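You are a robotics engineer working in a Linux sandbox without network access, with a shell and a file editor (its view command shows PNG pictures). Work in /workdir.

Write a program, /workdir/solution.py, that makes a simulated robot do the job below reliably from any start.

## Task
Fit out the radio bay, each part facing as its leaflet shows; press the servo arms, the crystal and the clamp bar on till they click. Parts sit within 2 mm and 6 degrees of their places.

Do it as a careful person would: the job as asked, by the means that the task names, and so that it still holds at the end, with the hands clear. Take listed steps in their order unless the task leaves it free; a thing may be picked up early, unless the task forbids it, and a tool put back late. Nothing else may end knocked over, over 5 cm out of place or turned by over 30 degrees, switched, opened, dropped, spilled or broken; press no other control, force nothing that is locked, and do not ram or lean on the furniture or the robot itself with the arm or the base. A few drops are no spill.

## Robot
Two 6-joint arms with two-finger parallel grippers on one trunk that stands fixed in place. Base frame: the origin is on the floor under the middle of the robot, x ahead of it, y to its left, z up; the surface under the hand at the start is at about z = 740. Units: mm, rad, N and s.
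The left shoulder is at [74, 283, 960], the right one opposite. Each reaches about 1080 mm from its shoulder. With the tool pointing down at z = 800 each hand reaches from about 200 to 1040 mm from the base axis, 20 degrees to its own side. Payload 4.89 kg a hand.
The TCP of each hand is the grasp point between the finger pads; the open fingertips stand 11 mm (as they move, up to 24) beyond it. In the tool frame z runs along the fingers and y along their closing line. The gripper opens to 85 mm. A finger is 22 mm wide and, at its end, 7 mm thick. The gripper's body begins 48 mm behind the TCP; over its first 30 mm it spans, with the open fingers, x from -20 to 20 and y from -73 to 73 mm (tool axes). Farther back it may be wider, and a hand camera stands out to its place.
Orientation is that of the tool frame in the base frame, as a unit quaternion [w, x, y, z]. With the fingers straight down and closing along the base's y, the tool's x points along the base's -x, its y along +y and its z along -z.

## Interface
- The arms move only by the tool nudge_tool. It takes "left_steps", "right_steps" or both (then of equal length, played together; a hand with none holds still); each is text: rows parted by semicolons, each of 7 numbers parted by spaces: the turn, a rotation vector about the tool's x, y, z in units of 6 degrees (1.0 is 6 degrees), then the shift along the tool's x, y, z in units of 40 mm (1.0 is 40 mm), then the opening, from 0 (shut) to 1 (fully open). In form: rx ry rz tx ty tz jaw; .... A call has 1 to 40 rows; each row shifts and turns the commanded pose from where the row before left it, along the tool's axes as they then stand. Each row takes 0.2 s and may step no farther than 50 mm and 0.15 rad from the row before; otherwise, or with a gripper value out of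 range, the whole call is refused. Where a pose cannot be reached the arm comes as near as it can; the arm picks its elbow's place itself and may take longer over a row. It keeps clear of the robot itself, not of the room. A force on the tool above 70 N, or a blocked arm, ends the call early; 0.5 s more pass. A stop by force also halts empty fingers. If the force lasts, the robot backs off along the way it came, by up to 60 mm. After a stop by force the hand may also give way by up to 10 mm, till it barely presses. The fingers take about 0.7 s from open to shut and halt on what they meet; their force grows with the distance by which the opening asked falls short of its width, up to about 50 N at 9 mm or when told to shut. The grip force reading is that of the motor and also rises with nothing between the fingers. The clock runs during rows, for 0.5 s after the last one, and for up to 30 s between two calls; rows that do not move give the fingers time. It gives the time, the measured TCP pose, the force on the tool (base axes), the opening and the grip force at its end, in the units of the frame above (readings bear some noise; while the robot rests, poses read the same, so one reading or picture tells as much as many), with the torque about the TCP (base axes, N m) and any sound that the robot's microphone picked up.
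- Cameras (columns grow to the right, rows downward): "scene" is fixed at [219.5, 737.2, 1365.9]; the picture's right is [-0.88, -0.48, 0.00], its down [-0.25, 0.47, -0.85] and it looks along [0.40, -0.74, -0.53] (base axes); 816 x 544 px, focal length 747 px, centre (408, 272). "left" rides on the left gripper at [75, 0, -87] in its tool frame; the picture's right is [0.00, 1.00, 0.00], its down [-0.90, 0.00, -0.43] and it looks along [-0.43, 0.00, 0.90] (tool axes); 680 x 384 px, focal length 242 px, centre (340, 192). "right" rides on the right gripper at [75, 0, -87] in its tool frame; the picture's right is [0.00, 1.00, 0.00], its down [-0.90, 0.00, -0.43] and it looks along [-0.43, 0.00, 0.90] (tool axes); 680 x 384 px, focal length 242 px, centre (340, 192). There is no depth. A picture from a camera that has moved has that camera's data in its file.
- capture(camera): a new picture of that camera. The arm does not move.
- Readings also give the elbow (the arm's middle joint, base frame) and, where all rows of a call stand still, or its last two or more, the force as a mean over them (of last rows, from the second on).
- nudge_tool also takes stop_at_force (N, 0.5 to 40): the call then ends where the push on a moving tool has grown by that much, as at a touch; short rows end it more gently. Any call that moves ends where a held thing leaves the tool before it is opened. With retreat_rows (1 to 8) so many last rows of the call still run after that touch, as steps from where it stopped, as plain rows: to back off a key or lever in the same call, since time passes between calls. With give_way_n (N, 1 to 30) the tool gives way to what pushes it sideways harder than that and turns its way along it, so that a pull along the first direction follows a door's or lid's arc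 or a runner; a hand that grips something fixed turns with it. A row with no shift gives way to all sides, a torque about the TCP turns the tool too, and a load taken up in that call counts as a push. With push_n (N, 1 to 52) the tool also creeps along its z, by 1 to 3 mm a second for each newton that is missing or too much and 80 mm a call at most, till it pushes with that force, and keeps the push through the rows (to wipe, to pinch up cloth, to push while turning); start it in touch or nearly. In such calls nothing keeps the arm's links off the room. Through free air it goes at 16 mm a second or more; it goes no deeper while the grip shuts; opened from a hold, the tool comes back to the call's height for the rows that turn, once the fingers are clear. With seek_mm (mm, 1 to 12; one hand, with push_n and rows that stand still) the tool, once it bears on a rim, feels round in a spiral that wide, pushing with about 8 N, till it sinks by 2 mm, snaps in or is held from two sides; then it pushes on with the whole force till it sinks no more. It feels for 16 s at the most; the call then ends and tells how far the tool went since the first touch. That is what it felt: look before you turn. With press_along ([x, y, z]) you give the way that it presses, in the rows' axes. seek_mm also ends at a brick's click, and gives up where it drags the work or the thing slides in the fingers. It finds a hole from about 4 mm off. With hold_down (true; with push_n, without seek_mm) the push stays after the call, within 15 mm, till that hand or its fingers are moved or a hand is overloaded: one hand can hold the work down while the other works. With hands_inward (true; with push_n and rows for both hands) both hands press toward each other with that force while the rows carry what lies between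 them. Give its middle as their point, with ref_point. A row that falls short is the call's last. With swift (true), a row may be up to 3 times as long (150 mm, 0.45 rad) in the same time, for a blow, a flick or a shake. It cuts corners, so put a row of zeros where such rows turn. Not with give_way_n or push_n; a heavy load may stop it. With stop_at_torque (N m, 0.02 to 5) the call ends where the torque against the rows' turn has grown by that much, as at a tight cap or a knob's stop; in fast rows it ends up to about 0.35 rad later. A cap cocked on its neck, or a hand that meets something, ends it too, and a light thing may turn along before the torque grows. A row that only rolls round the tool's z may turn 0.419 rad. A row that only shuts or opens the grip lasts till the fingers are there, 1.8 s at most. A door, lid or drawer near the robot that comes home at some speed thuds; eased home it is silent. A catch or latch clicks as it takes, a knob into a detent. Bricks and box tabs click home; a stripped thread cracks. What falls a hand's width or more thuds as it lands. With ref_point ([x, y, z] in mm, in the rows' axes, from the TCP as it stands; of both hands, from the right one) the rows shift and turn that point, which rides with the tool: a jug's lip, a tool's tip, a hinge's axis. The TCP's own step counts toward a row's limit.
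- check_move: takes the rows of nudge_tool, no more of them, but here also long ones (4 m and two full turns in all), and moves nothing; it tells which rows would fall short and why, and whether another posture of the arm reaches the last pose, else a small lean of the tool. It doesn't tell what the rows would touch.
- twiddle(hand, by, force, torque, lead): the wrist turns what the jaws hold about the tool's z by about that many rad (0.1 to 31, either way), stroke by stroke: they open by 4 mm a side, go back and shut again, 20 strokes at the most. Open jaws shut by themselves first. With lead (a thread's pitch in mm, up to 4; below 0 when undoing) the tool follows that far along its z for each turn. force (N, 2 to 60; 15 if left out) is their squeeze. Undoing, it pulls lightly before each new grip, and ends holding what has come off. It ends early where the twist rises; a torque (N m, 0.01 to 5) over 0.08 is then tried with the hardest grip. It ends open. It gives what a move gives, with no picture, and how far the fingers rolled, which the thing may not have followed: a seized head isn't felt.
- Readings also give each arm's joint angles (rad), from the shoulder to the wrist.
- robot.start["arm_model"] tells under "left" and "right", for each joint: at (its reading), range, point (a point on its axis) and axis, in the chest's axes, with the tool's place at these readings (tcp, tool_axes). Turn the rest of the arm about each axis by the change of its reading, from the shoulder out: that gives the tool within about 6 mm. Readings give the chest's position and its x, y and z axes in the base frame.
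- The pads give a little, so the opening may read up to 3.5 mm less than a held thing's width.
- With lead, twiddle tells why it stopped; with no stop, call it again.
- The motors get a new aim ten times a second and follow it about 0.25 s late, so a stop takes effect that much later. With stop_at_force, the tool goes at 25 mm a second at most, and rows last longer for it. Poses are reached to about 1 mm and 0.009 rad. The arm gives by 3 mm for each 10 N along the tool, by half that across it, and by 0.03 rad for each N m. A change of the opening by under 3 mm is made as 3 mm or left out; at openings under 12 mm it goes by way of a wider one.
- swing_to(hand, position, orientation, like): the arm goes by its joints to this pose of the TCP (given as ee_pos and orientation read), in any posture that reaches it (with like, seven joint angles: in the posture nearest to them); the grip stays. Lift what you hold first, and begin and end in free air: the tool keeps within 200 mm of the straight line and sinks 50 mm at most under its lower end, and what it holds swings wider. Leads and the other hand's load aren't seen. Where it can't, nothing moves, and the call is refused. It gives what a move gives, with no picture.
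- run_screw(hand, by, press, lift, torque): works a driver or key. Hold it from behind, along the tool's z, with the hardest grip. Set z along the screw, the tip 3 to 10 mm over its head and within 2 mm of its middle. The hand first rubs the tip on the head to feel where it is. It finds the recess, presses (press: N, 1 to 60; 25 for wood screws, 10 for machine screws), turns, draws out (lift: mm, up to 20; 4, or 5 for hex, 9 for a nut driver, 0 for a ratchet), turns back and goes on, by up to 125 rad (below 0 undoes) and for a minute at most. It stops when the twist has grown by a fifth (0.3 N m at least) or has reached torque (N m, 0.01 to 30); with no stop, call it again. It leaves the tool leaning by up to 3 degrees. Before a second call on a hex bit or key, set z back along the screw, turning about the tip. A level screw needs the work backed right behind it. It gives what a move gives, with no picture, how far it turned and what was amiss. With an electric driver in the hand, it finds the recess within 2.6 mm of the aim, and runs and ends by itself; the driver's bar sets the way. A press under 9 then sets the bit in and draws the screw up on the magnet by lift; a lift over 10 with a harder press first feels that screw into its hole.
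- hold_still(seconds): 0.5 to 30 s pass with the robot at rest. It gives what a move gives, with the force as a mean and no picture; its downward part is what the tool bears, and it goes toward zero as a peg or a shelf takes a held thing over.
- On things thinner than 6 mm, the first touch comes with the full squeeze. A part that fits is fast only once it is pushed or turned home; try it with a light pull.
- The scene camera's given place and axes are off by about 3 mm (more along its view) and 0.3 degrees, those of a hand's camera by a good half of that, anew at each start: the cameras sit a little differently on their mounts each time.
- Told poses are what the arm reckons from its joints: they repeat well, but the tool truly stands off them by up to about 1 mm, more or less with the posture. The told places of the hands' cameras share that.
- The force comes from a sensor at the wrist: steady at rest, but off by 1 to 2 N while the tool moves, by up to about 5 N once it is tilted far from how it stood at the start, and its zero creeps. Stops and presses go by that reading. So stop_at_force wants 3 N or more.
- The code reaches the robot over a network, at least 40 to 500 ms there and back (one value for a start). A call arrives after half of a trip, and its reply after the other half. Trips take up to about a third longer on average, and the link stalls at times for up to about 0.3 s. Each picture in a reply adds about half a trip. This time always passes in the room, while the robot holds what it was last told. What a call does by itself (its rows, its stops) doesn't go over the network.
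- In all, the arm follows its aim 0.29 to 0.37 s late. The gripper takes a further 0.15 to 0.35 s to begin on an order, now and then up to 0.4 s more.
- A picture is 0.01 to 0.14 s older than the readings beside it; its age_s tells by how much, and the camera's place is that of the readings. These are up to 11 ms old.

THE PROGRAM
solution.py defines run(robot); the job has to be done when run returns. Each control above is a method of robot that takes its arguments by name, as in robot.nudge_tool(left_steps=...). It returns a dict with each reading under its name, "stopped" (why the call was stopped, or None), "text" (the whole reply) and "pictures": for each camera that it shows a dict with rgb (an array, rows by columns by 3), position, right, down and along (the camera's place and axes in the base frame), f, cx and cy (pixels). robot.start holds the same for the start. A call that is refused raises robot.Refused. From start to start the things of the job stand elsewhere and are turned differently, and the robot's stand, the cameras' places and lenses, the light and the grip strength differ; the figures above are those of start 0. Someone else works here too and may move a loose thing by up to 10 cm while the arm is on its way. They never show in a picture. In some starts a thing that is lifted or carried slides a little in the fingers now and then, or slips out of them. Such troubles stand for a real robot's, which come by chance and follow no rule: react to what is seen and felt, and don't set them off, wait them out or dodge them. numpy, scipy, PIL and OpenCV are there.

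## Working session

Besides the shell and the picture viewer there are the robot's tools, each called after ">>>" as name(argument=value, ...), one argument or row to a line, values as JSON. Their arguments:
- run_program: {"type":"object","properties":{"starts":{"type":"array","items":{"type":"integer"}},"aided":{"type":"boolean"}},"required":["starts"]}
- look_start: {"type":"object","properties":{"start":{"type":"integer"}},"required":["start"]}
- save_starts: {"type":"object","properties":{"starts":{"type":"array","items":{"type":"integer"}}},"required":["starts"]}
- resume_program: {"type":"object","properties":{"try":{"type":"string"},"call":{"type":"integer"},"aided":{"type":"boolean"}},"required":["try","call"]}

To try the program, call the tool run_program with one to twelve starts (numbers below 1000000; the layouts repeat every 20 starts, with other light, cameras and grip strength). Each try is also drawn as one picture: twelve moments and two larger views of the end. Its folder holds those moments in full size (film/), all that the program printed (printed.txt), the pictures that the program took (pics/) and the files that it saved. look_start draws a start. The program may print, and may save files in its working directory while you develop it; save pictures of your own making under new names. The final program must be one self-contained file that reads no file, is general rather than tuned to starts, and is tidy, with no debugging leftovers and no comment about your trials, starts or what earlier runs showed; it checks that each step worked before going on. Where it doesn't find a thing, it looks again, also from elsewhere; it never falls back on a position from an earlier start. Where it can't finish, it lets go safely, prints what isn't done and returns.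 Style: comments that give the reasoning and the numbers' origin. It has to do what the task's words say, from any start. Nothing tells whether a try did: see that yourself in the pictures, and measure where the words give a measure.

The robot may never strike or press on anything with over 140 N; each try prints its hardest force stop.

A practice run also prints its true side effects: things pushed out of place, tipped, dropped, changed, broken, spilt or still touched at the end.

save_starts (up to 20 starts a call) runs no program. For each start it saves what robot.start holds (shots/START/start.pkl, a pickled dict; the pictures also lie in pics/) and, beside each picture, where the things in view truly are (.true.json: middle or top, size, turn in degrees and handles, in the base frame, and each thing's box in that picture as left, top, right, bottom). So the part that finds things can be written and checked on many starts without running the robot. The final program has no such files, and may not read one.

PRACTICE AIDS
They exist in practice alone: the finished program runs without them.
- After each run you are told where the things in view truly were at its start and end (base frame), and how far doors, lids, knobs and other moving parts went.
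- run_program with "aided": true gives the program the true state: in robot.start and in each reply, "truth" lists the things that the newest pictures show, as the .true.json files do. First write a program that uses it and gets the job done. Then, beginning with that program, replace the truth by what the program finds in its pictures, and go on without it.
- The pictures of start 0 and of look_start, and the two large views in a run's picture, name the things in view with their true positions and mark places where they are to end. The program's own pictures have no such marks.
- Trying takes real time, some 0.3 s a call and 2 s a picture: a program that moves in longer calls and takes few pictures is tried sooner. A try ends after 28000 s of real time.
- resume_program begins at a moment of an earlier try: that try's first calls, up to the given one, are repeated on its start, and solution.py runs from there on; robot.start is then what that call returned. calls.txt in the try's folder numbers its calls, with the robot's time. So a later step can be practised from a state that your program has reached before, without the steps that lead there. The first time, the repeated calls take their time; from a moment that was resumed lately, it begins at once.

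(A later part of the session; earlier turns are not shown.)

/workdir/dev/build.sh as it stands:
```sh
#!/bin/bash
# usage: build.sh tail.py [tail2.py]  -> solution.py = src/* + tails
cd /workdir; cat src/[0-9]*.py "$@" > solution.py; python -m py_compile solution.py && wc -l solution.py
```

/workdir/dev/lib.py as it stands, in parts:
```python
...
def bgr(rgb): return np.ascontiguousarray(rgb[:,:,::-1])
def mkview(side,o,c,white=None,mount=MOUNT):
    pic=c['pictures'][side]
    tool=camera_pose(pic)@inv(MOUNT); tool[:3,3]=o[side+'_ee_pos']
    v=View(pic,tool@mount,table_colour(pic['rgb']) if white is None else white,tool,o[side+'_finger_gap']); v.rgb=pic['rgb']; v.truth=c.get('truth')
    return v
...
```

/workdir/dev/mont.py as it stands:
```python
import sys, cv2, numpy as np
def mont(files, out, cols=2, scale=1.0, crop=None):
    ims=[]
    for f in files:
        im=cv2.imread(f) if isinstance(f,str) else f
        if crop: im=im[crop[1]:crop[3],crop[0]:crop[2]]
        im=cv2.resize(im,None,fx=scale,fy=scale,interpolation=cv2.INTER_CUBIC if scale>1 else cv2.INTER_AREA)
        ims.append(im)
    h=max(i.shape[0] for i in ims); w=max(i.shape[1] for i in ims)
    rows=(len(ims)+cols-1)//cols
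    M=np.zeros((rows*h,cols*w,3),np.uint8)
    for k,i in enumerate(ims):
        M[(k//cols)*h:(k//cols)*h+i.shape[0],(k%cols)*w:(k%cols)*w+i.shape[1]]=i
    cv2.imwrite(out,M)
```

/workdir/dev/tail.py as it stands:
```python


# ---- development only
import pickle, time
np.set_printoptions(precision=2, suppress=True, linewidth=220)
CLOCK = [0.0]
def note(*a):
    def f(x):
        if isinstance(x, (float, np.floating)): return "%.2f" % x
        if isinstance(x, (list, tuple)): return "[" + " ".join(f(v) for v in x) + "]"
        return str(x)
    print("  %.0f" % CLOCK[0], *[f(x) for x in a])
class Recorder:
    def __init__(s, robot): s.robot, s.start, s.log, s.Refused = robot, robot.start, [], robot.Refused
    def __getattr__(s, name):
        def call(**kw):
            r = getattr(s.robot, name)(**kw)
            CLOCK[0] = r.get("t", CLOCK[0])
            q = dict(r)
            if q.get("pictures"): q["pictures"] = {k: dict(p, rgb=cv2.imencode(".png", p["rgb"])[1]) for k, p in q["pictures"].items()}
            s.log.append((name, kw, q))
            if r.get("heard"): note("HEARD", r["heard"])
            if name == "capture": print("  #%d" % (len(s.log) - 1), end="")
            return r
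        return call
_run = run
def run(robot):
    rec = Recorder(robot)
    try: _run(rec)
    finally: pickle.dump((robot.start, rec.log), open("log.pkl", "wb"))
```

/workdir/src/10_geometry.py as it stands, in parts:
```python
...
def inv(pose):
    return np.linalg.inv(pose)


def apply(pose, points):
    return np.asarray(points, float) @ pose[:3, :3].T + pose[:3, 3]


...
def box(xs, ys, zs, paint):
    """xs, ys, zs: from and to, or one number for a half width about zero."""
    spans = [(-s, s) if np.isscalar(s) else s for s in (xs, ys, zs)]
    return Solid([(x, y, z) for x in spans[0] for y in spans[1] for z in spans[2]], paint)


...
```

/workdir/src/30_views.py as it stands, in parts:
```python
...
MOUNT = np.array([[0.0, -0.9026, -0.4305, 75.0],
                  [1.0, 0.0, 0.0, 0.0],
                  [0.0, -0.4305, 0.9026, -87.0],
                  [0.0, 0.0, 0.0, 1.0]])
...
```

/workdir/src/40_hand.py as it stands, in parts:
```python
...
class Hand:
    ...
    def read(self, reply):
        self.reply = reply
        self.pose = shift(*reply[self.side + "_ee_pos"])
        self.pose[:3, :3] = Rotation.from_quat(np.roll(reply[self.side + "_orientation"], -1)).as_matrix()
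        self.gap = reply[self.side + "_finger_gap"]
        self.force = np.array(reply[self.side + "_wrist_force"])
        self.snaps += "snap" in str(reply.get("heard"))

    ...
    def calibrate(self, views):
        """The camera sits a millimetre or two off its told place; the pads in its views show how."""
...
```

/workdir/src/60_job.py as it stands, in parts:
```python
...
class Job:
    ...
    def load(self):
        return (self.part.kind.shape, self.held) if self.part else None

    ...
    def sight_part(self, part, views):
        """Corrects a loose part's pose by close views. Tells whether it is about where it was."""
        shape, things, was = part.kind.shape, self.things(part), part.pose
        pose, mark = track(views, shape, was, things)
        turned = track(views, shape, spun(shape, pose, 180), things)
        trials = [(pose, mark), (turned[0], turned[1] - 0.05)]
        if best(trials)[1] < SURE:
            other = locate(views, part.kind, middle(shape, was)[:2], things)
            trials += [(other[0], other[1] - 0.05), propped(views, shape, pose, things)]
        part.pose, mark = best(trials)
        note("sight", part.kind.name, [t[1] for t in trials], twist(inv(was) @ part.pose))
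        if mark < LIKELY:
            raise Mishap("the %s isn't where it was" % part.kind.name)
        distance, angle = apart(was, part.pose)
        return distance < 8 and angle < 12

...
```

View /workdir/runs/011_start200/film.png

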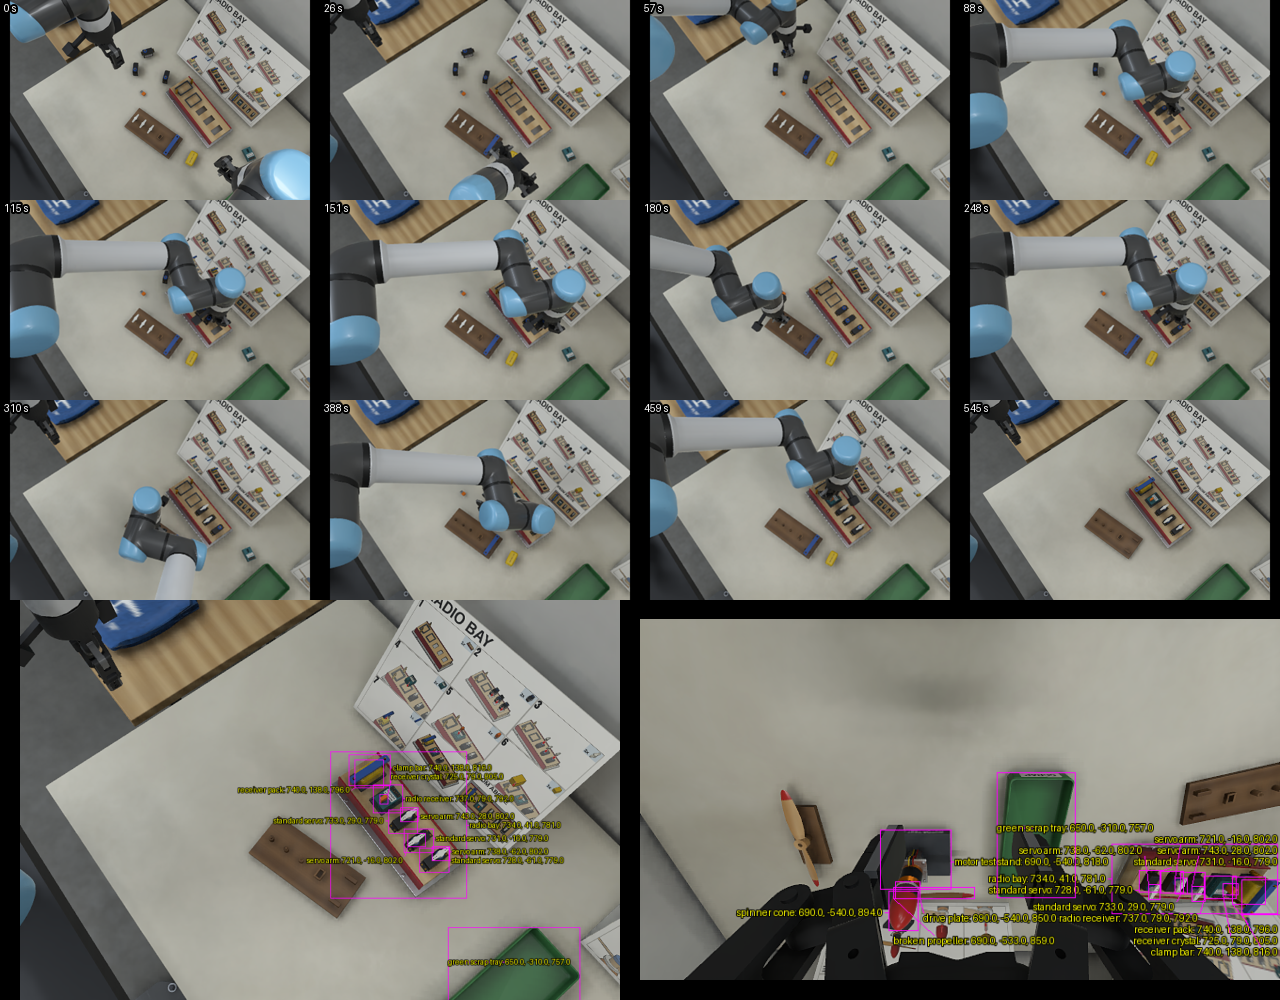

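```bash
cd /workdir && python - <<'E'
s=open('dev/tail.py').read()
s=s.replace('''    print("  %.0f" % CLOCK[0], *[f(x) for x in a])''','''    NOTES.append(" ".join(["#%d %.0fs" % (CLOCK[1], CLOCK[0])] + [f(x) for x in a]))
_print = print
def print(*a):
    note("PRINT", *a); _print(*[str(x)[:110] for x in a])''')
s=s.replace("CLOCK = [0.0]","CLOCK = [0.0, 0]; NOTES = []")
s=s.replace('''            if name == "capture": print("  #%d" % (len(s.log) - 1), end="")\n''','''''')
s=s.replace('''            s.log.append((name, kw, q))\n''','''            s.log.append((name, kw, q)); CLOCK[1] = len(s.log) - 1\n''')
s=s.replace('''    finally: pickle.dump((robot.start, rec.log), open("log.pkl", "wb"))''','''    finally:
        pickle.dump((robot.start, rec.log), open("log.pkl", "wb")); open("notes.txt", "w").write("\\n".join(NOTES) + "\\n")''')
open('dev/tail.py','w').write(s)
s=open('src/60_job.py').read()
s=s.replace("trials += [(other[0], other[1] - 0.05), propped","trials += [(other[0], other[1] - 0.15), propped")
open('src/60_job.py','w').write(s)
E
dev/build.sh dev/tail.py
```

```text
1472 solution.py
```

>>> run_program(
  starts=[201,202,203,204,205,206,207,208,209,210],
  aided=true,
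)

```text
start 201: the simulator could not run this start; take another

start 202: the program crashed; ended at 401 s after 168 calls; force stops 0; side effects: none; picture: runs/012_start202/film.png
truly, at the start (base frame, mm): radio bay middle [695.0, -6.0, 781.0], turned -87.0 degrees; standard servo middle [434.0, 196.0, 762.0], turned -119.0 degrees; standard servo middle [409.0, 19.0, 762.0], turned 36.0 degrees; standard servo middle [448.0, 306.0, 762.0], turned -32.0 degrees; radio receiver middle [566.0, -141.0, 750.0], turned -107.0 degrees; receiver pack middle [469.0, -85.0, 754.0], turned -146.0 degrees; servo arm middle [536.0, 173.0, 765.0], turned -90.0 degrees; servo arm middle [536.0, 138.0, 765.0], turned -90.0 degrees; servo arm middle [536.0, 103.0, 765.0], turned -90.0 degrees; receiver crystal middle [635.0, 277.0, 743.0], turned -2.0 degrees; clamp bar middle [535.0, 8.0, 762.0], turned -90.0 degrees; green scrap tray middle [600.0, -360.0, 757.0], turned -90.0 degrees; spinner cone middle [640.0, -590.0, 894.0], turned -90.0 degrees; broken propeller middle [640.0, -583.0, 859.0], turned -90.0 degrees; drive plate middle [640.0, -590.0, 850.0], turned -90.0 degrees; small parts board middle [536.0, 90.0, 752.0], turned -90.0 degrees
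truly, at the end (base frame, mm): radio bay middle [695.0, -6.0, 781.0], turned -87.0 degrees; standard servo middle [696.0, -18.0, 779.0], turned -87.0 degrees; standard servo middle [700.0, -108.0, 779.0], turned -86.0 degrees; standard servo middle [697.0, -63.0, 779.0], turned 93.0 degrees; radio receiver middle [566.0, -141.0, 750.0], turned -107.0 degrees; receiver pack middle [469.0, -85.0, 754.0], turned -146.0 degrees; servo arm middle [706.0, -17.0, 802.0], turned -90.0 degrees; servo arm middle [687.0, -63.0, 802.0], turned 82.0 degrees; servo arm middle [712.0, -36.0, 789.0], turned 146.0 degrees; receiver crystal middle [635.0, 277.0, 743.0], turned -2.0 degrees; clamp bar middle [535.0, 8.0, 762.0], turned -90.0 degrees; small parts board middle [536.0, 90.0, 752.0], turned -90.0 degrees; green scrap tray middle [600.0, -360.0, 757.0], turned -90.0 degrees
servo arm: the servo arm isn't home
servo arm: the right hand was stopped: stopped in row 7 (right hand): the force on the tool changed by as much
servo arm: no clear way for the right hand
servo arm: no clear way for the right hand
servo arm: no clear way for the right hand
servo arm: no clear way for the right hand
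servo arm: no clear way for the right hand
servo arm: no clear way for the right hand
Traceback (most recent call last):
  File "solution.py", line 1470, in run
    try: _run(rec)
         ~~~~^^^^^
  File "solution.py", line 1437, in run
    job.use(None)
    ~~~~~~~^^^^^^
  File "solution.py", line 1132, in use
    self.travel(other, park)
    ~~~~~~~~~~~^^^^^^^^^^^^^
  File "solution.py", line 1165, in travel
    raise Mishap("no clear way for the %s hand" % hand.side)
<run_path>.Mishap: no clear way for the right hand

start 203: the program ran to its end; ended at 616 s after 283 calls; force stops 0; side effects: none; picture: runs/012_start203/film.png
truly, at the start (base frame, mm): radio bay middle [657.0, 22.0, 781.0], turned -88.0 degrees; standard servo middle [432.0, 176.0, 762.0], turned 133.0 degrees; standard servo middle [544.0, 213.0, 762.0], turned -133.0 degrees; standard servo middle [675.0, 294.0, 762.0], turned 88.0 degrees; radio receiver middle [654.0, -179.0, 750.0], turned 51.0 degrees; receiver pack middle [383.0, -66.0, 754.0], turned -160.0 degrees; servo arm middle [526.0, 111.0, 765.0], turned -89.0 degrees; servo arm middle [527.0, 76.0, 765.0], turned -89.0 degrees; servo arm middle [527.0, 41.0, 765.0], turned -89.0 degrees; receiver crystal middle [783.0, -217.0, 743.0], turned 135.0 degrees; clamp bar middle [528.0, -54.0, 762.0], turned -89.0 degrees; green scrap tray middle [600.0, -360.0, 757.0], turned -90.0 degrees; spinner cone middle [640.0, -590.0, 894.0], turned -90.0 degrees; leaflet middle [881.0, 63.0, 873.0], turned -91.0 degrees; broken propeller middle [640.0, -583.0, 859.0], turned -90.0 degrees; drive plate middle [640.0, -590.0, 850.0], turned -90.0 degrees
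truly, at the end (base frame, mm): radio bay middle [657.0, 22.0, 781.0], turned -88.0 degrees; standard servo middle [661.0, -80.0, 779.0], turned -88.0 degrees; standard servo middle [659.0, -35.0, 779.0], turned 92.0 degrees; standard servo middle [658.0, 10.0, 779.0], turned -88.0 degrees; radio receiver middle [657.0, 60.0, 792.0], turned -88.0 degrees; receiver pack middle [654.0, 119.0, 796.0], turned 92.0 degrees; servo arm middle [668.0, 10.0, 802.0], turned -88.0 degrees; servo arm middle [649.0, -36.0, 802.0], turned 91.0 degrees; servo arm middle [671.0, -80.0, 802.0], turned -89.0 degrees; receiver crystal middle [645.0, 59.0, 805.0], turned 92.0 degrees; clamp bar middle [654.0, 119.0, 816.0], turned -88.0 degrees; spinner cone middle [640.0, -590.0, 894.0], turned -90.0 degrees; broken propeller middle [640.0, -583.0, 859.0], turned -90.0 degrees; drive plate middle [640.0, -590.0, 850.0], turned -90.0 degrees; green scrap tray middle [600.0, -360.0, 757.0], turned -90.0 degrees; motor test stand middle [640.0, -590.0, 818.0], turned -90.0 degrees
crystal: the crystal isn't in the fingers as it should be
The radio bay is fitted out.

start 204: the program ran to its end; ended at 1616 s after 697 calls; force stops 0; side effects: none; picture: runs/012_start204/film.png
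truly, at the start (base frame, mm): radio bay middle [713.0, -64.0, 781.0], turned -92.0 degrees; standard servo middle [673.0, 241.0, 762.0], turned 23.0 degrees; standard servo middle [669.0, 128.0, 762.0], turned -116.0 degrees; standard servo middle [876.0, 182.0, 762.0], turned 89.0 degrees; radio receiver middle [551.0, -328.0, 750.0], turned 78.0 degrees; receiver pack middle [556.0, -255.0, 754.0], turned -1.0 degrees; servo arm middle [513.0, -3.0, 765.0], turned -69.0 degrees; servo arm middle [526.0, -35.0, 765.0], turned -69.0 degrees; servo arm middle [538.0, -68.0, 765.0], turned -69.0 degrees; receiver crystal middle [635.0, -364.0, 743.0], turned 141.0 degrees; clamp bar middle [573.0, -156.0, 762.0], turned -69.0 degrees; green scrap tray middle [650.0, -460.0, 757.0], turned -90.0 degrees; small parts board middle [543.0, -80.0, 752.0], turned -69.0 degrees; spinner cone middle [690.0, -690.0, 894.0], turned -90.0 degrees; broken propeller middle [690.0, -683.0, 859.0], turned -90.0 degrees; drive plate middle [690.0, -690.0, 850.0], turned -90.0 degrees
truly, at the end (base frame, mm): radio bay middle [713.0, -64.0, 781.0], turned -92.0 degrees; standard servo middle [713.0, -76.0, 779.0], turned -92.0 degrees; standard servo middle [711.0, -121.0, 779.0], turned 87.0 degrees; standard servo middle [709.0, -165.0, 779.0], turned -93.0 degrees; radio receiver middle [551.0, -328.0, 750.0], turned 78.0 degrees; receiver pack middle [556.0, -255.0, 754.0], turned -1.0 degrees; servo arm middle [693.0, -74.0, 799.0], turned -94.0 degrees; servo arm middle [723.0, -76.0, 802.0], turned -92.0 degrees; servo arm middle [786.0, -90.0, 747.0], turned -62.0 degrees; receiver crystal middle [635.0, -364.0, 743.0], turned 141.0 degrees; clamp bar middle [573.0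, -156.0, 762.0], turned -69.0 degrees; green scrap tray middle [650.0, -460.0, 757.0], turned -90.0 degrees; spinner cone middle [690.0, -690.0, 894.0], turned -90.0 degrees; folded blue t-shirt middle [620.0, 643.0, 771.0], turned -89.0 degrees; broken propeller middle [690.0, -683.0, 859.0], turned -90.0 degrees; folded blue t-shirt middle [623.0, 647.0, 750.0], turned -91.0 degrees
servo arm: the servo arm isn't home
servo arm: the servo arm isn't home
servo arm: the servo arm isn't home
servo arm: there is no way to take the servo arm
servo arm: there is no way to take the servo arm
servo arm: the servo arm isn't where it was
servo arm: there is no way to take the servo arm
servo arm: there is no way to take the servo arm
servo arm: there is no way to take the servo arm
servo arm: there is no way to take the servo arm
servo arm: there is no way to take the servo arm
servo arm: there is no way to take the servo arm
servo arm: there is no way to take the servo arm
servo arm: no servo arm is found
servo arm: there is no way to take the servo arm
Not done: servo arm, servo arm, receiver, crystal, pack, clamp bar

start 205: the program ran to its end; ended at 1089 s after 501 calls; force stops 0; side effects: none; picture: runs/012_start205/film.png
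truly, at the start (base frame, mm): radio bay middle [702.0, 73.0, 781.0], turned -88.0 degrees; standard servo middle [771.0, 259.0, 762.0], turned -162.0 degrees; standard servo middle [573.0, 233.0, 762.0], turned -178.0 degrees; standard servo middle [649.0, 299.0, 762.0], turned -91.0 degrees; radio receiver middle [611.0, -187.0, 750.0], turned -10.0 degrees; receiver pack middle [623.0, -117.0, 754.0], turned 144.0 degrees; servo arm middle [553.0, 125.0, 765.0], turned -99.0 degrees; servo arm middle [547.0, 90.0, 765.0], turned -99.0 degrees; servo arm middle [542.0, 56.0, 765.0], turned -99.0 degrees; receiver crystal middle [778.0, -112.0, 743.0], turned 83.0 degrees; clamp bar middle [526.0, -38.0, 762.0], turned -99.0 degrees; green scrap tray middle [650.0, -310.0, 757.0], turned -90.0 degrees; small parts board middle [539.0, 43.0, 752.0], turned -99.0 degrees; leaflet middle [929.0, -2.0, 873.0], turned -90.0 degrees; broken propeller middle [690.0, -533.0, 859.0], turned -90.0 degrees; drive plate middle [690.0, -540.0, 850.0], turned -90.0 degrees
truly, at the end (base frame, mm): radio bay middle [702.0, 73.0, 781.0], turned -88.0 degrees; standard servo middle [703.0, 61.0, 779.0], turned -88.0 degrees; standard servo middle [705.0, -29.0, 779.0], turned -88.0 degrees; standard servo middle [704.0, 15.0, 779.0], turned 92.0 degrees; radio receiver middle [701.0, 111.0, 792.0], turned -88.0 degrees; receiver pack middle [623.0, -117.0, 754.0], turned 144.0 degrees; servo arm middle [713.0, 61.0, 802.0], turned -89.0 degrees; servo arm middle [694.0, 15.0, 802.0], turned -89.0 degrees; servo arm middle [715.0, -29.0, 802.0], turned -88.0 degrees; receiver crystal middle [698.0, 113.0, 803.0], turned 154.0 degrees; clamp bar middle [526.0, -38.0, 762.0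], turned -99.0 degrees; spinner cone middle [690.0, -540.0, 894.0], turned -90.0 degrees; broken propeller middle [690.0, -533.0, 859.0], turned -90.0 degrees; drive plate middle [690.0, -540.0, 850.0], turned -90.0 degrees; motor test stand middle [690.0, -540.0, 818.0], turned -90.0 degrees; green scrap tray middle [650.0, -310.0, 757.0], turned -90.0 degrees
crystal: the left hand was stopped: stopped in row 3 (left hand): the force on the tool changed by as much as 
crystal: the crystal isn't home
crystal: the crystal isn't in the fingers as it should be
crystal: there is no way to take the crystal
crystal: there is no way to take the crystal
crystal: there is no way to take the crystal
crystal: there is no way to take the crystal
crystal: there is no way to take the crystal
Not done: crystal, pack, clamp bar

start 206: the program ran to its end; ended at 421 s after 231 calls; force stops 0; side effects: none; picture: runs/012_start206/film.png
truly, at the start (base frame, mm): radio bay middle [731.0, 123.0, 781.0], turned -78.0 degrees; standard servo middle [557.0, 24.0, 762.0], turned -96.0 degrees; standard servo middle [662.0, 316.0, 762.0], turned -65.0 degrees; standard servo middle [529.0, 375.0, 762.0], turned -114.0 degrees; radio receiver middle [672.0, -120.0, 750.0], turned -35.0 degrees; receiver pack middle [433.0, 11.0, 754.0], turned -41.0 degrees; servo arm middle [567.0, 241.0, 765.0], turned -87.0 degrees; servo arm middle [568.0, 206.0, 765.0], turned -87.0 degrees; servo arm middle [570.0, 172.0, 765.0], turned -87.0 degrees; receiver crystal middle [645.0, 456.0, 743.0], turned -14.0 degrees; clamp bar middle [574.0, 77.0, 762.0], turned -87.0 degrees; green scrap tray middle [650.0, -260.0, 757.0], turned -90.0 degrees; spinner cone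 middle [690.0, -490.0, 894.0], turned -90.0 degrees; broken propeller middle [690.0, -483.0, 859.0], turned -90.0 degrees; drive plate middle [690.0, -490.0, 850.0], turned -90.0 degrees; small parts board middle [570.0, 159.0, 752.0], turned -87.0 degrees
truly, at the end (base frame, mm): radio bay middle [731.0, 123.0, 781.0], turned -78.0 degrees; standard servo middle [753.0, 23.0, 779.0], turned -78.0 degrees; standard servo middle [743.0, 67.0, 779.0], turned 102.0 degrees; standard servo middle [734.0, 111.0, 779.0], turned -78.0 degrees; radio receiver middle [723.0, 160.0, 792.0], turned -78.0 degrees; receiver pack middle [711.0, 218.0, 796.0], turned -78.0 degrees; servo arm middle [744.0, 113.0, 802.0], turned -78.0 degrees; servo arm middle [733.0, 65.0, 802.0], turned -78.0 degrees; servo arm middle [763.0, 25.0, 802.0], turned -78.0 degrees; receiver crystal middle [712.0, 157.0, 805.0], turned 102.0 degrees; clamp bar middle [710.0, 218.0, 816.0], turned -78.0 degrees; spinner cone middle [690.0, -490.0, 894.0], turned -90.0 degrees; broken propeller middle [690.0, -483.0, 859.0], turned -90.0 degrees; drive plate middle [690.0, -490.0, 850.0], turned -90.0 degrees; motor test stand middle [690.0, -490.0, 818.0], turned -90.0 degrees; green scrap tray middle [650.0, -260.0, 757.0], turned -90.0 degrees
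The radio bay is fitted out.

start 207: the program ran to its end; ended at 1111 s after 504 calls; force stops 0; side effects: none; picture: runs/012_start207/film.png
truly, at the start (base frame, mm): radio bay middle [770.0, 20.0, 781.0], turned -90.0 degrees; standard servo middle [508.0, 219.0, 762.0], turned -91.0 degrees; standard servo middle [826.0, 256.0, 762.0], turned 143.0 degrees; standard servo middle [860.0, 97.0, 762.0], turned 7.0 degrees; radio receiver middle [608.0, -150.0, 750.0], turned -75.0 degrees; receiver pack middle [483.0, -7.0, 754.0], turned 68.0 degrees; servo arm middle [610.0, 105.0, 765.0], turned -90.0 degrees; servo arm middle [610.0, 70.0, 765.0], turned -90.0 degrees; servo arm middle [610.0, 35.0, 765.0], turned -90.0 degrees; receiver crystal middle [688.0, 49.0, 743.0], turned 152.0 degrees; clamp bar middle [610.0, -60.0, 762.0], turned -90.0 degrees; small parts board middle [610.0, 22.0, 752.0], turned -90.0 degrees; green scrap tray middle [700.0, -360.0, 757.0], turned -90.0 degrees
truly, at the end (base frame, mm): radio bay middle [769.0, 20.0, 781.0], turned -90.0 degrees; standard servo middle [769.0, 8.0, 779.0], turned -90.0 degrees; standard servo middle [769.0, -37.0, 779.0], turned 91.0 degrees; standard servo middle [769.0, -82.0, 779.0], turned -90.0 degrees; radio receiver middle [608.0, -150.0, 750.0], turned -75.0 degrees; receiver pack middle [483.0, -7.0, 754.0], turned 68.0 degrees; servo arm middle [779.0, 8.0, 802.0], turned -79.0 degrees; servo arm middle [797.0, 4.0, 794.0], turned -178.0 degrees; servo arm middle [795.0, -7.0, 788.0], turned -11.0 degrees; receiver crystal middle [688.0, 49.0, 743.0], turned 152.0 degrees; clamp bar middle [610.0, -60.0, 762.0], turned -90.0 degrees; spinner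 cone middle [740.0, -590.0, 894.0], turned -90.0 degrees; broken propeller middle [740.0, -583.0, 859.0], turned -90.0 degrees; drive plate middle [740.0, -590.0, 850.0], turned -90.0 degrees; green scrap tray middle [700.0, -360.0, 757.0], turned -90.0 degrees; motor test stand middle [740.0, -590.0, 818.0], turned -90.0 degrees
servo: the left hand was stopped: stopped in row 4 (left hand): the force on the tool changed by as much as wa
servo arm: the servo arm isn't home
servo arm: the left hand was stopped: stopped in row 3 (left hand): the force on the tool changed by as much a
servo arm: the servo arm isn't where it was
servo arm: the left hand was stopped: stopped in row 3 (left hand): the force on the tool changed by as much a
servo arm: the servo arm isn't home
servo arm: the left hand was stopped: stopped in row 5 (left hand): the force on the tool changed by as much a
servo arm: there is no way to take the servo arm
servo arm: there is no way to take the servo arm
Not done: servo arm, servo arm, receiver, crystal, pack, clamp bar

start 208: the program ran to its end; ended at 660 s after 266 calls; force stops 0; side effects: none; picture: runs/012_start208/film.png
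truly, at the start (base frame, mm): radio bay middle [715.0, -70.0, 781.0], turned -83.0 degrees; standard servo middle [408.0, -29.0, 762.0], turned -101.0 degrees; standard servo middle [639.0, 265.0, 762.0], turned -94.0 degrees; standard servo middle [738.0, 121.0, 762.0], turned -122.0 degrees; radio receiver middle [743.0, -265.0, 750.0], turned 173.0 degrees; receiver pack middle [783.0, -348.0, 754.0], turned -22.0 degrees; servo arm middle [509.0, -76.0, 765.0], turned -75.0 degrees; servo arm middle [518.0, -110.0, 765.0], turned -75.0 degrees; servo arm middle [528.0, -144.0, 765.0], turned -75.0 degrees; receiver crystal middle [663.0, 100.0, 743.0], turned 115.0 degrees; clamp bar middle [552.0, -235.0, 762.0], turned -75.0 degrees; green scrap tray middle [650.0, -460.0, 757.0], turned -90.0 degrees; small parts board middle [531.0, -156.0, 752.0], turned -75.0 degrees; spinner cone middle [690.0, -690.0, 894.0], turned -90.0 degrees; broken propeller middle [690.0, -683.0, 859.0], turned -90.0 degrees; drive plate middle [690.0, -690.0, 850.0], turned -90.0 degrees
truly, at the end (base frame, mm): radio bay middle [713.0, -70.0, 781.0], turned -82.0 degrees; standard servo middle [715.0, -82.0, 779.0], turned -82.0 degrees; standard servo middle [728.0, -171.0, 779.0], turned -82.0 degrees; standard servo middle [722.0, -126.0, 779.0], turned 98.0 degrees; radio receiver middle [709.0, -32.0, 792.0], turned -82.0 degrees; receiver pack middle [699.0, 26.0, 796.0], turned -82.0 degrees; servo arm middle [725.0, -80.0, 802.0], turned -82.0 degrees; servo arm middle [712.0, -127.0, 802.0], turned 98.0 degrees; servo arm middle [738.0, -169.0, 802.0], turned -82.0 degrees; receiver crystal middle [697.0, -34.0, 805.0], turned 98.0 degrees; clamp bar middle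 [700.0, 26.0, 816.0], turned -82.0 degrees; green scrap tray middle [650.0, -460.0, 757.0], turned -90.0 degrees; spinner cone middle [690.0, -690.0, 894.0], turned -90.0 degrees; broken propeller middle [690.0, -683.0, 859.0], turned -90.0 degrees; drive plate middle [690.0, -690.0, 850.0], turned -90.0 degrees; small parts board middle [531.0, -156.0, 752.0], turned -75.0 degrees
The radio bay is fitted out.

start 209: the program ran to its end; ended at 532 s after 245 calls; force stops 0; side effects: none; picture: runs/012_start209/film.png
truly, at the start (base frame, mm): radio bay middle [690.0, 102.0, 781.0], turned -89.0 degrees; standard servo middle [575.0, 474.0, 762.0], turned 8.0 degrees; standard servo middle [420.0, 355.0, 762.0], turned 138.0 degrees; standard servo middle [419.0, 134.0, 762.0], turned -5.0 degrees; radio receiver middle [569.0, 8.0, 750.0], turned 72.0 degrees; receiver pack middle [388.0, -2.0, 754.0], turned 159.0 degrees; servo arm middle [537.0, 271.0, 765.0], turned -96.0 degrees; servo arm middle [534.0, 236.0, 765.0], turned -96.0 degrees; servo arm middle [531.0, 201.0, 765.0], turned -96.0 degrees; receiver crystal middle [586.0, 209.0, 748.0], turned -6.0 degrees; clamp bar middle [521.0, 107.0, 762.0], turned -96.0 degrees; green scrap tray middle [600.0, -260.0, 757.0], turned -90.0 degrees; small parts board middle [529.0, 189.0, 752.0], turned -96.0 degrees; leaflet middle [886.0, 127.0, 873.0], turned -88.0 degrees
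truly, at the end (base frame, mm): radio bay middle [690.0, 102.0, 781.0], turned -89.0 degrees; standard servo middle [691.0, 90.0, 779.0], turned -89.0 degrees; standard servo middle [691.0, 45.0, 779.0], turned 91.0 degrees; standard servo middle [692.0, 0.0, 779.0], turned -89.0 degrees; radio receiver middle [690.0, 140.0, 792.0], turned -89.0 degrees; receiver pack middle [689.0, 199.0, 796.0], turned -90.0 degrees; servo arm middle [701.0, 90.0, 802.0], turned -89.0 degrees; servo arm middle [681.0, 45.0, 802.0], turned -89.0 degrees; servo arm middle [702.0, 0.0, 802.0], turned -89.0 degrees; receiver crystal middle [678.0, 140.0, 805.0], turned 91.0 degrees; clamp bar middle [689.0, 199.0, 816.0], turned -89.0 degrees; spinner cone middle [640.0, -490.0, 894.0], turned -90.0 degrees; broken propeller middle [640.0, -483.0, 859.0], turned -90.0 degrees; drive plate middle [640.0, -490.0, 850.0], turned -90.0 degrees; motor test stand middle [640.0, -490.0, 818.0], turned -90.0 degrees; green scrap tray middle [600.0, -260.0, 757.0], turned -90.0 degrees
crystal: there is no way to take the crystal
The radio bay is fitted out.

start 210: the program ran to its end; ended at 915 s after 451 calls; force stops 1, the hardest at 70 N; side effects: none; picture: runs/012_start210/film.png
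truly, at the start (base frame, mm): radio bay middle [694.0, 22.0, 781.0], turned 86.0 degrees; standard servo middle [739.0, 241.0, 762.0], turned -24.0 degrees; standard servo middle [474.0, 193.0, 762.0], turned -160.0 degrees; standard servo middle [666.0, 217.0, 762.0], turned -43.0 degrees; radio receiver middle [535.0, -218.0, 750.0], turned -169.0 degrees; receiver pack middle [725.0, -302.0, 754.0], turned 38.0 degrees; servo arm middle [542.0, 93.0, 765.0], turned -84.0 degrees; servo arm middle [546.0, 58.0, 765.0], turned -84.0 degrees; servo arm middle [550.0, 24.0, 765.0], turned -84.0 degrees; receiver crystal middle [782.0, -165.0, 743.0], turned -109.0 degrees; clamp bar middle [560.0, -71.0, 762.0], turned -84.0 degrees; green scrap tray middle [650.0, -410.0, 757.0], turned -90.0 degrees; spinner cone middle [690.0, -640.0, 894.0], turned -90.0 degrees; broken propeller middle [690.0, -633.0, 859.0], turned -90.0 degrees; drive plate middle [690.0, -640.0, 850.0], turned -90.0 degrees; small parts board middle [551.0, 11.0, 752.0], turned -84.0 degrees
truly, at the end (base frame, mm): radio bay middle [694.0, 22.0, 781.0], turned 86.0 degrees; standard servo middle [695.0, 34.0, 779.0], turned 86.0 degrees; standard servo middle [700.0, 124.0, 779.0], turned 86.0 degrees; standard servo middle [698.0, 79.0, 779.0], turned -94.0 degrees; radio receiver middle [692.0, -16.0, 792.0], turned 86.0 degrees; receiver pack middle [725.0, -302.0, 754.0], turned 38.0 degrees; servo arm middle [685.0, 34.0, 802.0], turned 87.0 degrees; servo arm middle [708.0, 78.0, 802.0], turned -94.0 degrees; servo arm middle [691.0, 125.0, 802.0], turned 87.0 degrees; receiver crystal middle [705.0, -9.0, 803.0], turned 64.0 degrees; clamp bar middle [560.0, -71.0, 762.0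], turned -84.0 degrees; broken propeller middle [690.0, -633.0, 859.0], turned -90.0 degrees; green scrap tray middle [650.0, -410.0, 757.0], turned -90.0 degrees; folded blue t-shirt middle [620.0, 693.0, 771.0], turned -89.0 degrees; motor test stand middle [690.0, -640.0, 818.0], turned -90.0 degrees; folded blue t-shirt middle [623.0, 697.0, 750.0], turned -91.0 degrees
crystal: the right hand was stopped: stopped in row 2 (right hand): the force on the tool passed its limit at 
crystal: no crystal is found
crystal: no crystal is found
crystal: no crystal is found
crystal: no crystal is found
crystal: no crystal is found
crystal: no crystal is found
crystal: no crystal is found
Not done: pack, clamp bar
```

```bash
cd /workdir && cat >> dev/lib.py <<'E'
class Run:
    def __init__(s,tag):
        s.dir=sorted(glob.glob('/workdir/runs/*%s'%tag))[-1]
        s.start,s.log=pickle.load(open(s.dir+'/log.pkl','rb')); s.notes=open(s.dir+'/notes.txt').read().split('\n'); s.cal={}
    def reading(s,i):
        while s.log[i][0]=='capture': i-=1
        return s.log[i][2]
    def pic(s,i):
        side=s.log[i][1]['camera']; p=dict(s.log[i][2]['pictures'][side]); p['rgb']=cv2.imdecode(p['rgb'],1); return side,p
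    def raw(s,i,white=None,mount=MOUNT):
        side,p=s.pic(i); return mkview(side,s.reading(i),dict(pictures={side:p},truth=s.log[i][2].get('truth')),white,mount)
    def view(s,i):
        side=s.log[i][1]['camera']
        if side not in s.cal:
            ids=[k for k,l in enumerate(s.log) if l[0]=='capture' and l[1]['camera']==side][:3]
            w=s.raw(ids[0]).white; h=Hand.__new__(Hand); h.calibrate([s.raw(k,w) for k in ids]); s.cal[side]=(w,h.mount)
        return s.raw(i,*s.cal[side])
    def tool(s,i,side):
        h=Hand.__new__(Hand); h.side=side; h.snaps=0; h.read(s.reading(i)); return h
    def show(s,a,b,name=None):
        for i in range(a,min(b,len(s.log))):
            n,kw,r=s.log[i]
            if n=='capture':
                side=kw['camera']; h=s.tool(i,side); out='%d look %s'%(i,side[0])
                ts=[t for t in r.get('truth') or [] if (name or 'zzz') in t['name']]
                if ts:
                    t=min(ts,key=lambda t:np.linalg.norm(t['centre']-h.pose[:3,3])); out+=' true %s yaw %s tilt %s intool %s'%(t['centre'],t['yaw'],t['tilt'],apply(inv(h.pose),t['centre']))
            else:
                side='left' if 'left_steps' in kw else 'right'; h=s.tool(i,side)
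                out='%d %s rows %d %s -> %s F %s gap %.1f %s'%(i,side[0],len(kw[side+'_steps'].split(';')),{k[:8]:v for k,v in kw.items() if 'steps' not in k and k!='press_along'},h.pose[:3,3],h.force,h.gap,(r['stopped'] or '')[14:110])
            print(out)
            for l in s.notes:
                if l.startswith('#%d '%i): print('      ',l[:170])
    def crop(s,i,box=(230,110,450,330),scale=2):
        im=bgr(s.pic(i)[1]['rgb'])[box[1]:box[3],box[0]:box[2]]; im=cv2.resize(im,None,fx=scale,fy=scale,interpolation=cv2.INTER_CUBIC)
        cv2.putText(im,str(i),(3,14),0,.5,(0,255,0),1); return im
E
cat > dev/show.py <<'E'
exec(open('/workdir/dev/lib.py').read())
r=Run(sys.argv[1]); r.show(int(sys.argv[2]),int(sys.argv[3]),sys.argv[4] if len(sys.argv)>4 else None)
E
cat > dev/pics.py <<'E'
exec(open('/workdir/dev/lib.py').read())
ims=[]; full=False
for a in sys.argv[1:]:
    if a=='full': full=True
    elif a.startswith('s'): r=Run(a)
    else: ims.append(r.crop(int(a),(0,0,680,384),1) if full else r.crop(int(a),(255,130,425,300),2))
mont(ims,'dev/m1.png',2 if full else 4)
E
for k in 202 203 204 205 207 209 210; do echo == $k; grep -E "PRINT|sought" runs/012_start$k/notes.txt | cut -c1-110 | head -8; done
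```

```text
== 202
#66 180s sought 0.09 None
#125 285s PRINT servo arm: the servo arm isn't home
#160 390s PRINT servo arm: the right hand was stopped: stopped in row 7 (right hand): the force on the tool ch
#161 393s PRINT servo arm: no clear way for the right hand
#162 394s PRINT servo arm: no clear way for the right hand
#163 396s PRINT servo arm: no clear way for the right hand
#164 397s PRINT servo arm: no clear way for the right hand
#165 398s PRINT servo arm: no clear way for the right hand
== 203
#185 404s PRINT crystal: the crystal isn't in the fingers as it should be
#282 616s PRINT The radio bay is fitted out.
== 204
#48 122s sought 1.21 stopped in row 4 (right hand): it sank and bears again, or is held from two sides; the co
#117 261s PRINT servo arm: the servo arm isn't home
#161 353s PRINT servo arm: the servo arm isn't home
#229 496s PRINT servo arm: the servo arm isn't home
#267 558s PRINT servo arm: there is no way to take the servo arm
#305 648s PRINT servo arm: there is no way to take the servo arm
#346 773s PRINT servo arm: the servo arm isn't where it was
#384 834s PRINT servo arm: there is no way to take the servo arm
== 205
#29 88s sought 0.25 None
#202 412s PRINT crystal: the left hand was stopped: stopped in row 3 (left hand): the force on the tool change
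#262 545s PRINT crystal: the crystal isn't home
#308 652s PRINT crystal: the crystal isn't in the fingers as it should be
#346 713s PRINT crystal: there is no way to take the crystal
#384 801s PRINT crystal: there is no way to take the crystal
#422 879s PRINT crystal: there is no way to take the crystal
#460 965s PRINT crystal: there is no way to take the crystal
== 207
#29 72s sought 3.09 stopped in row 4 (left hand): it sank and bears again, or is held from two sides; the comm
#37 89s sought 2.95 stopped in row 4 (left hand): it sank and bears again, or is held from two sides; the comm
#41 96s PRINT servo: the left hand was stopped: stopped in row 4 (left hand): the force on the tool changed by
#95 215s sought 0.07 None
#137 283s PRINT servo arm: the servo arm isn't home
#167 378s sought 10.60 None
#173 386s PRINT servo arm: the left hand was stopped: stopped in row 3 (left hand): the force on the tool chan
#224 500s PRINT servo arm: the servo arm isn't where it was
== 209
#150 310s PRINT crystal: there is no way to take the crystal
#194 440s sought 5.75 None
#244 532s PRINT The radio bay is fitted out.
== 210
#206 416s PRINT crystal: the right hand was stopped: stopped in row 2 (right hand): the force on the tool pass
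#220 439s PRINT crystal: no crystal is found
#258 509s PRINT crystal: no crystal is found
#296 590s PRINT crystal: no crystal is found
#334 671s PRINT crystal: no crystal is found
#372 748s PRINT crystal: no crystal is found
#410 821s PRINT crystal: no crystal is found
#448 895s PRINT crystal: no crystal is found
```

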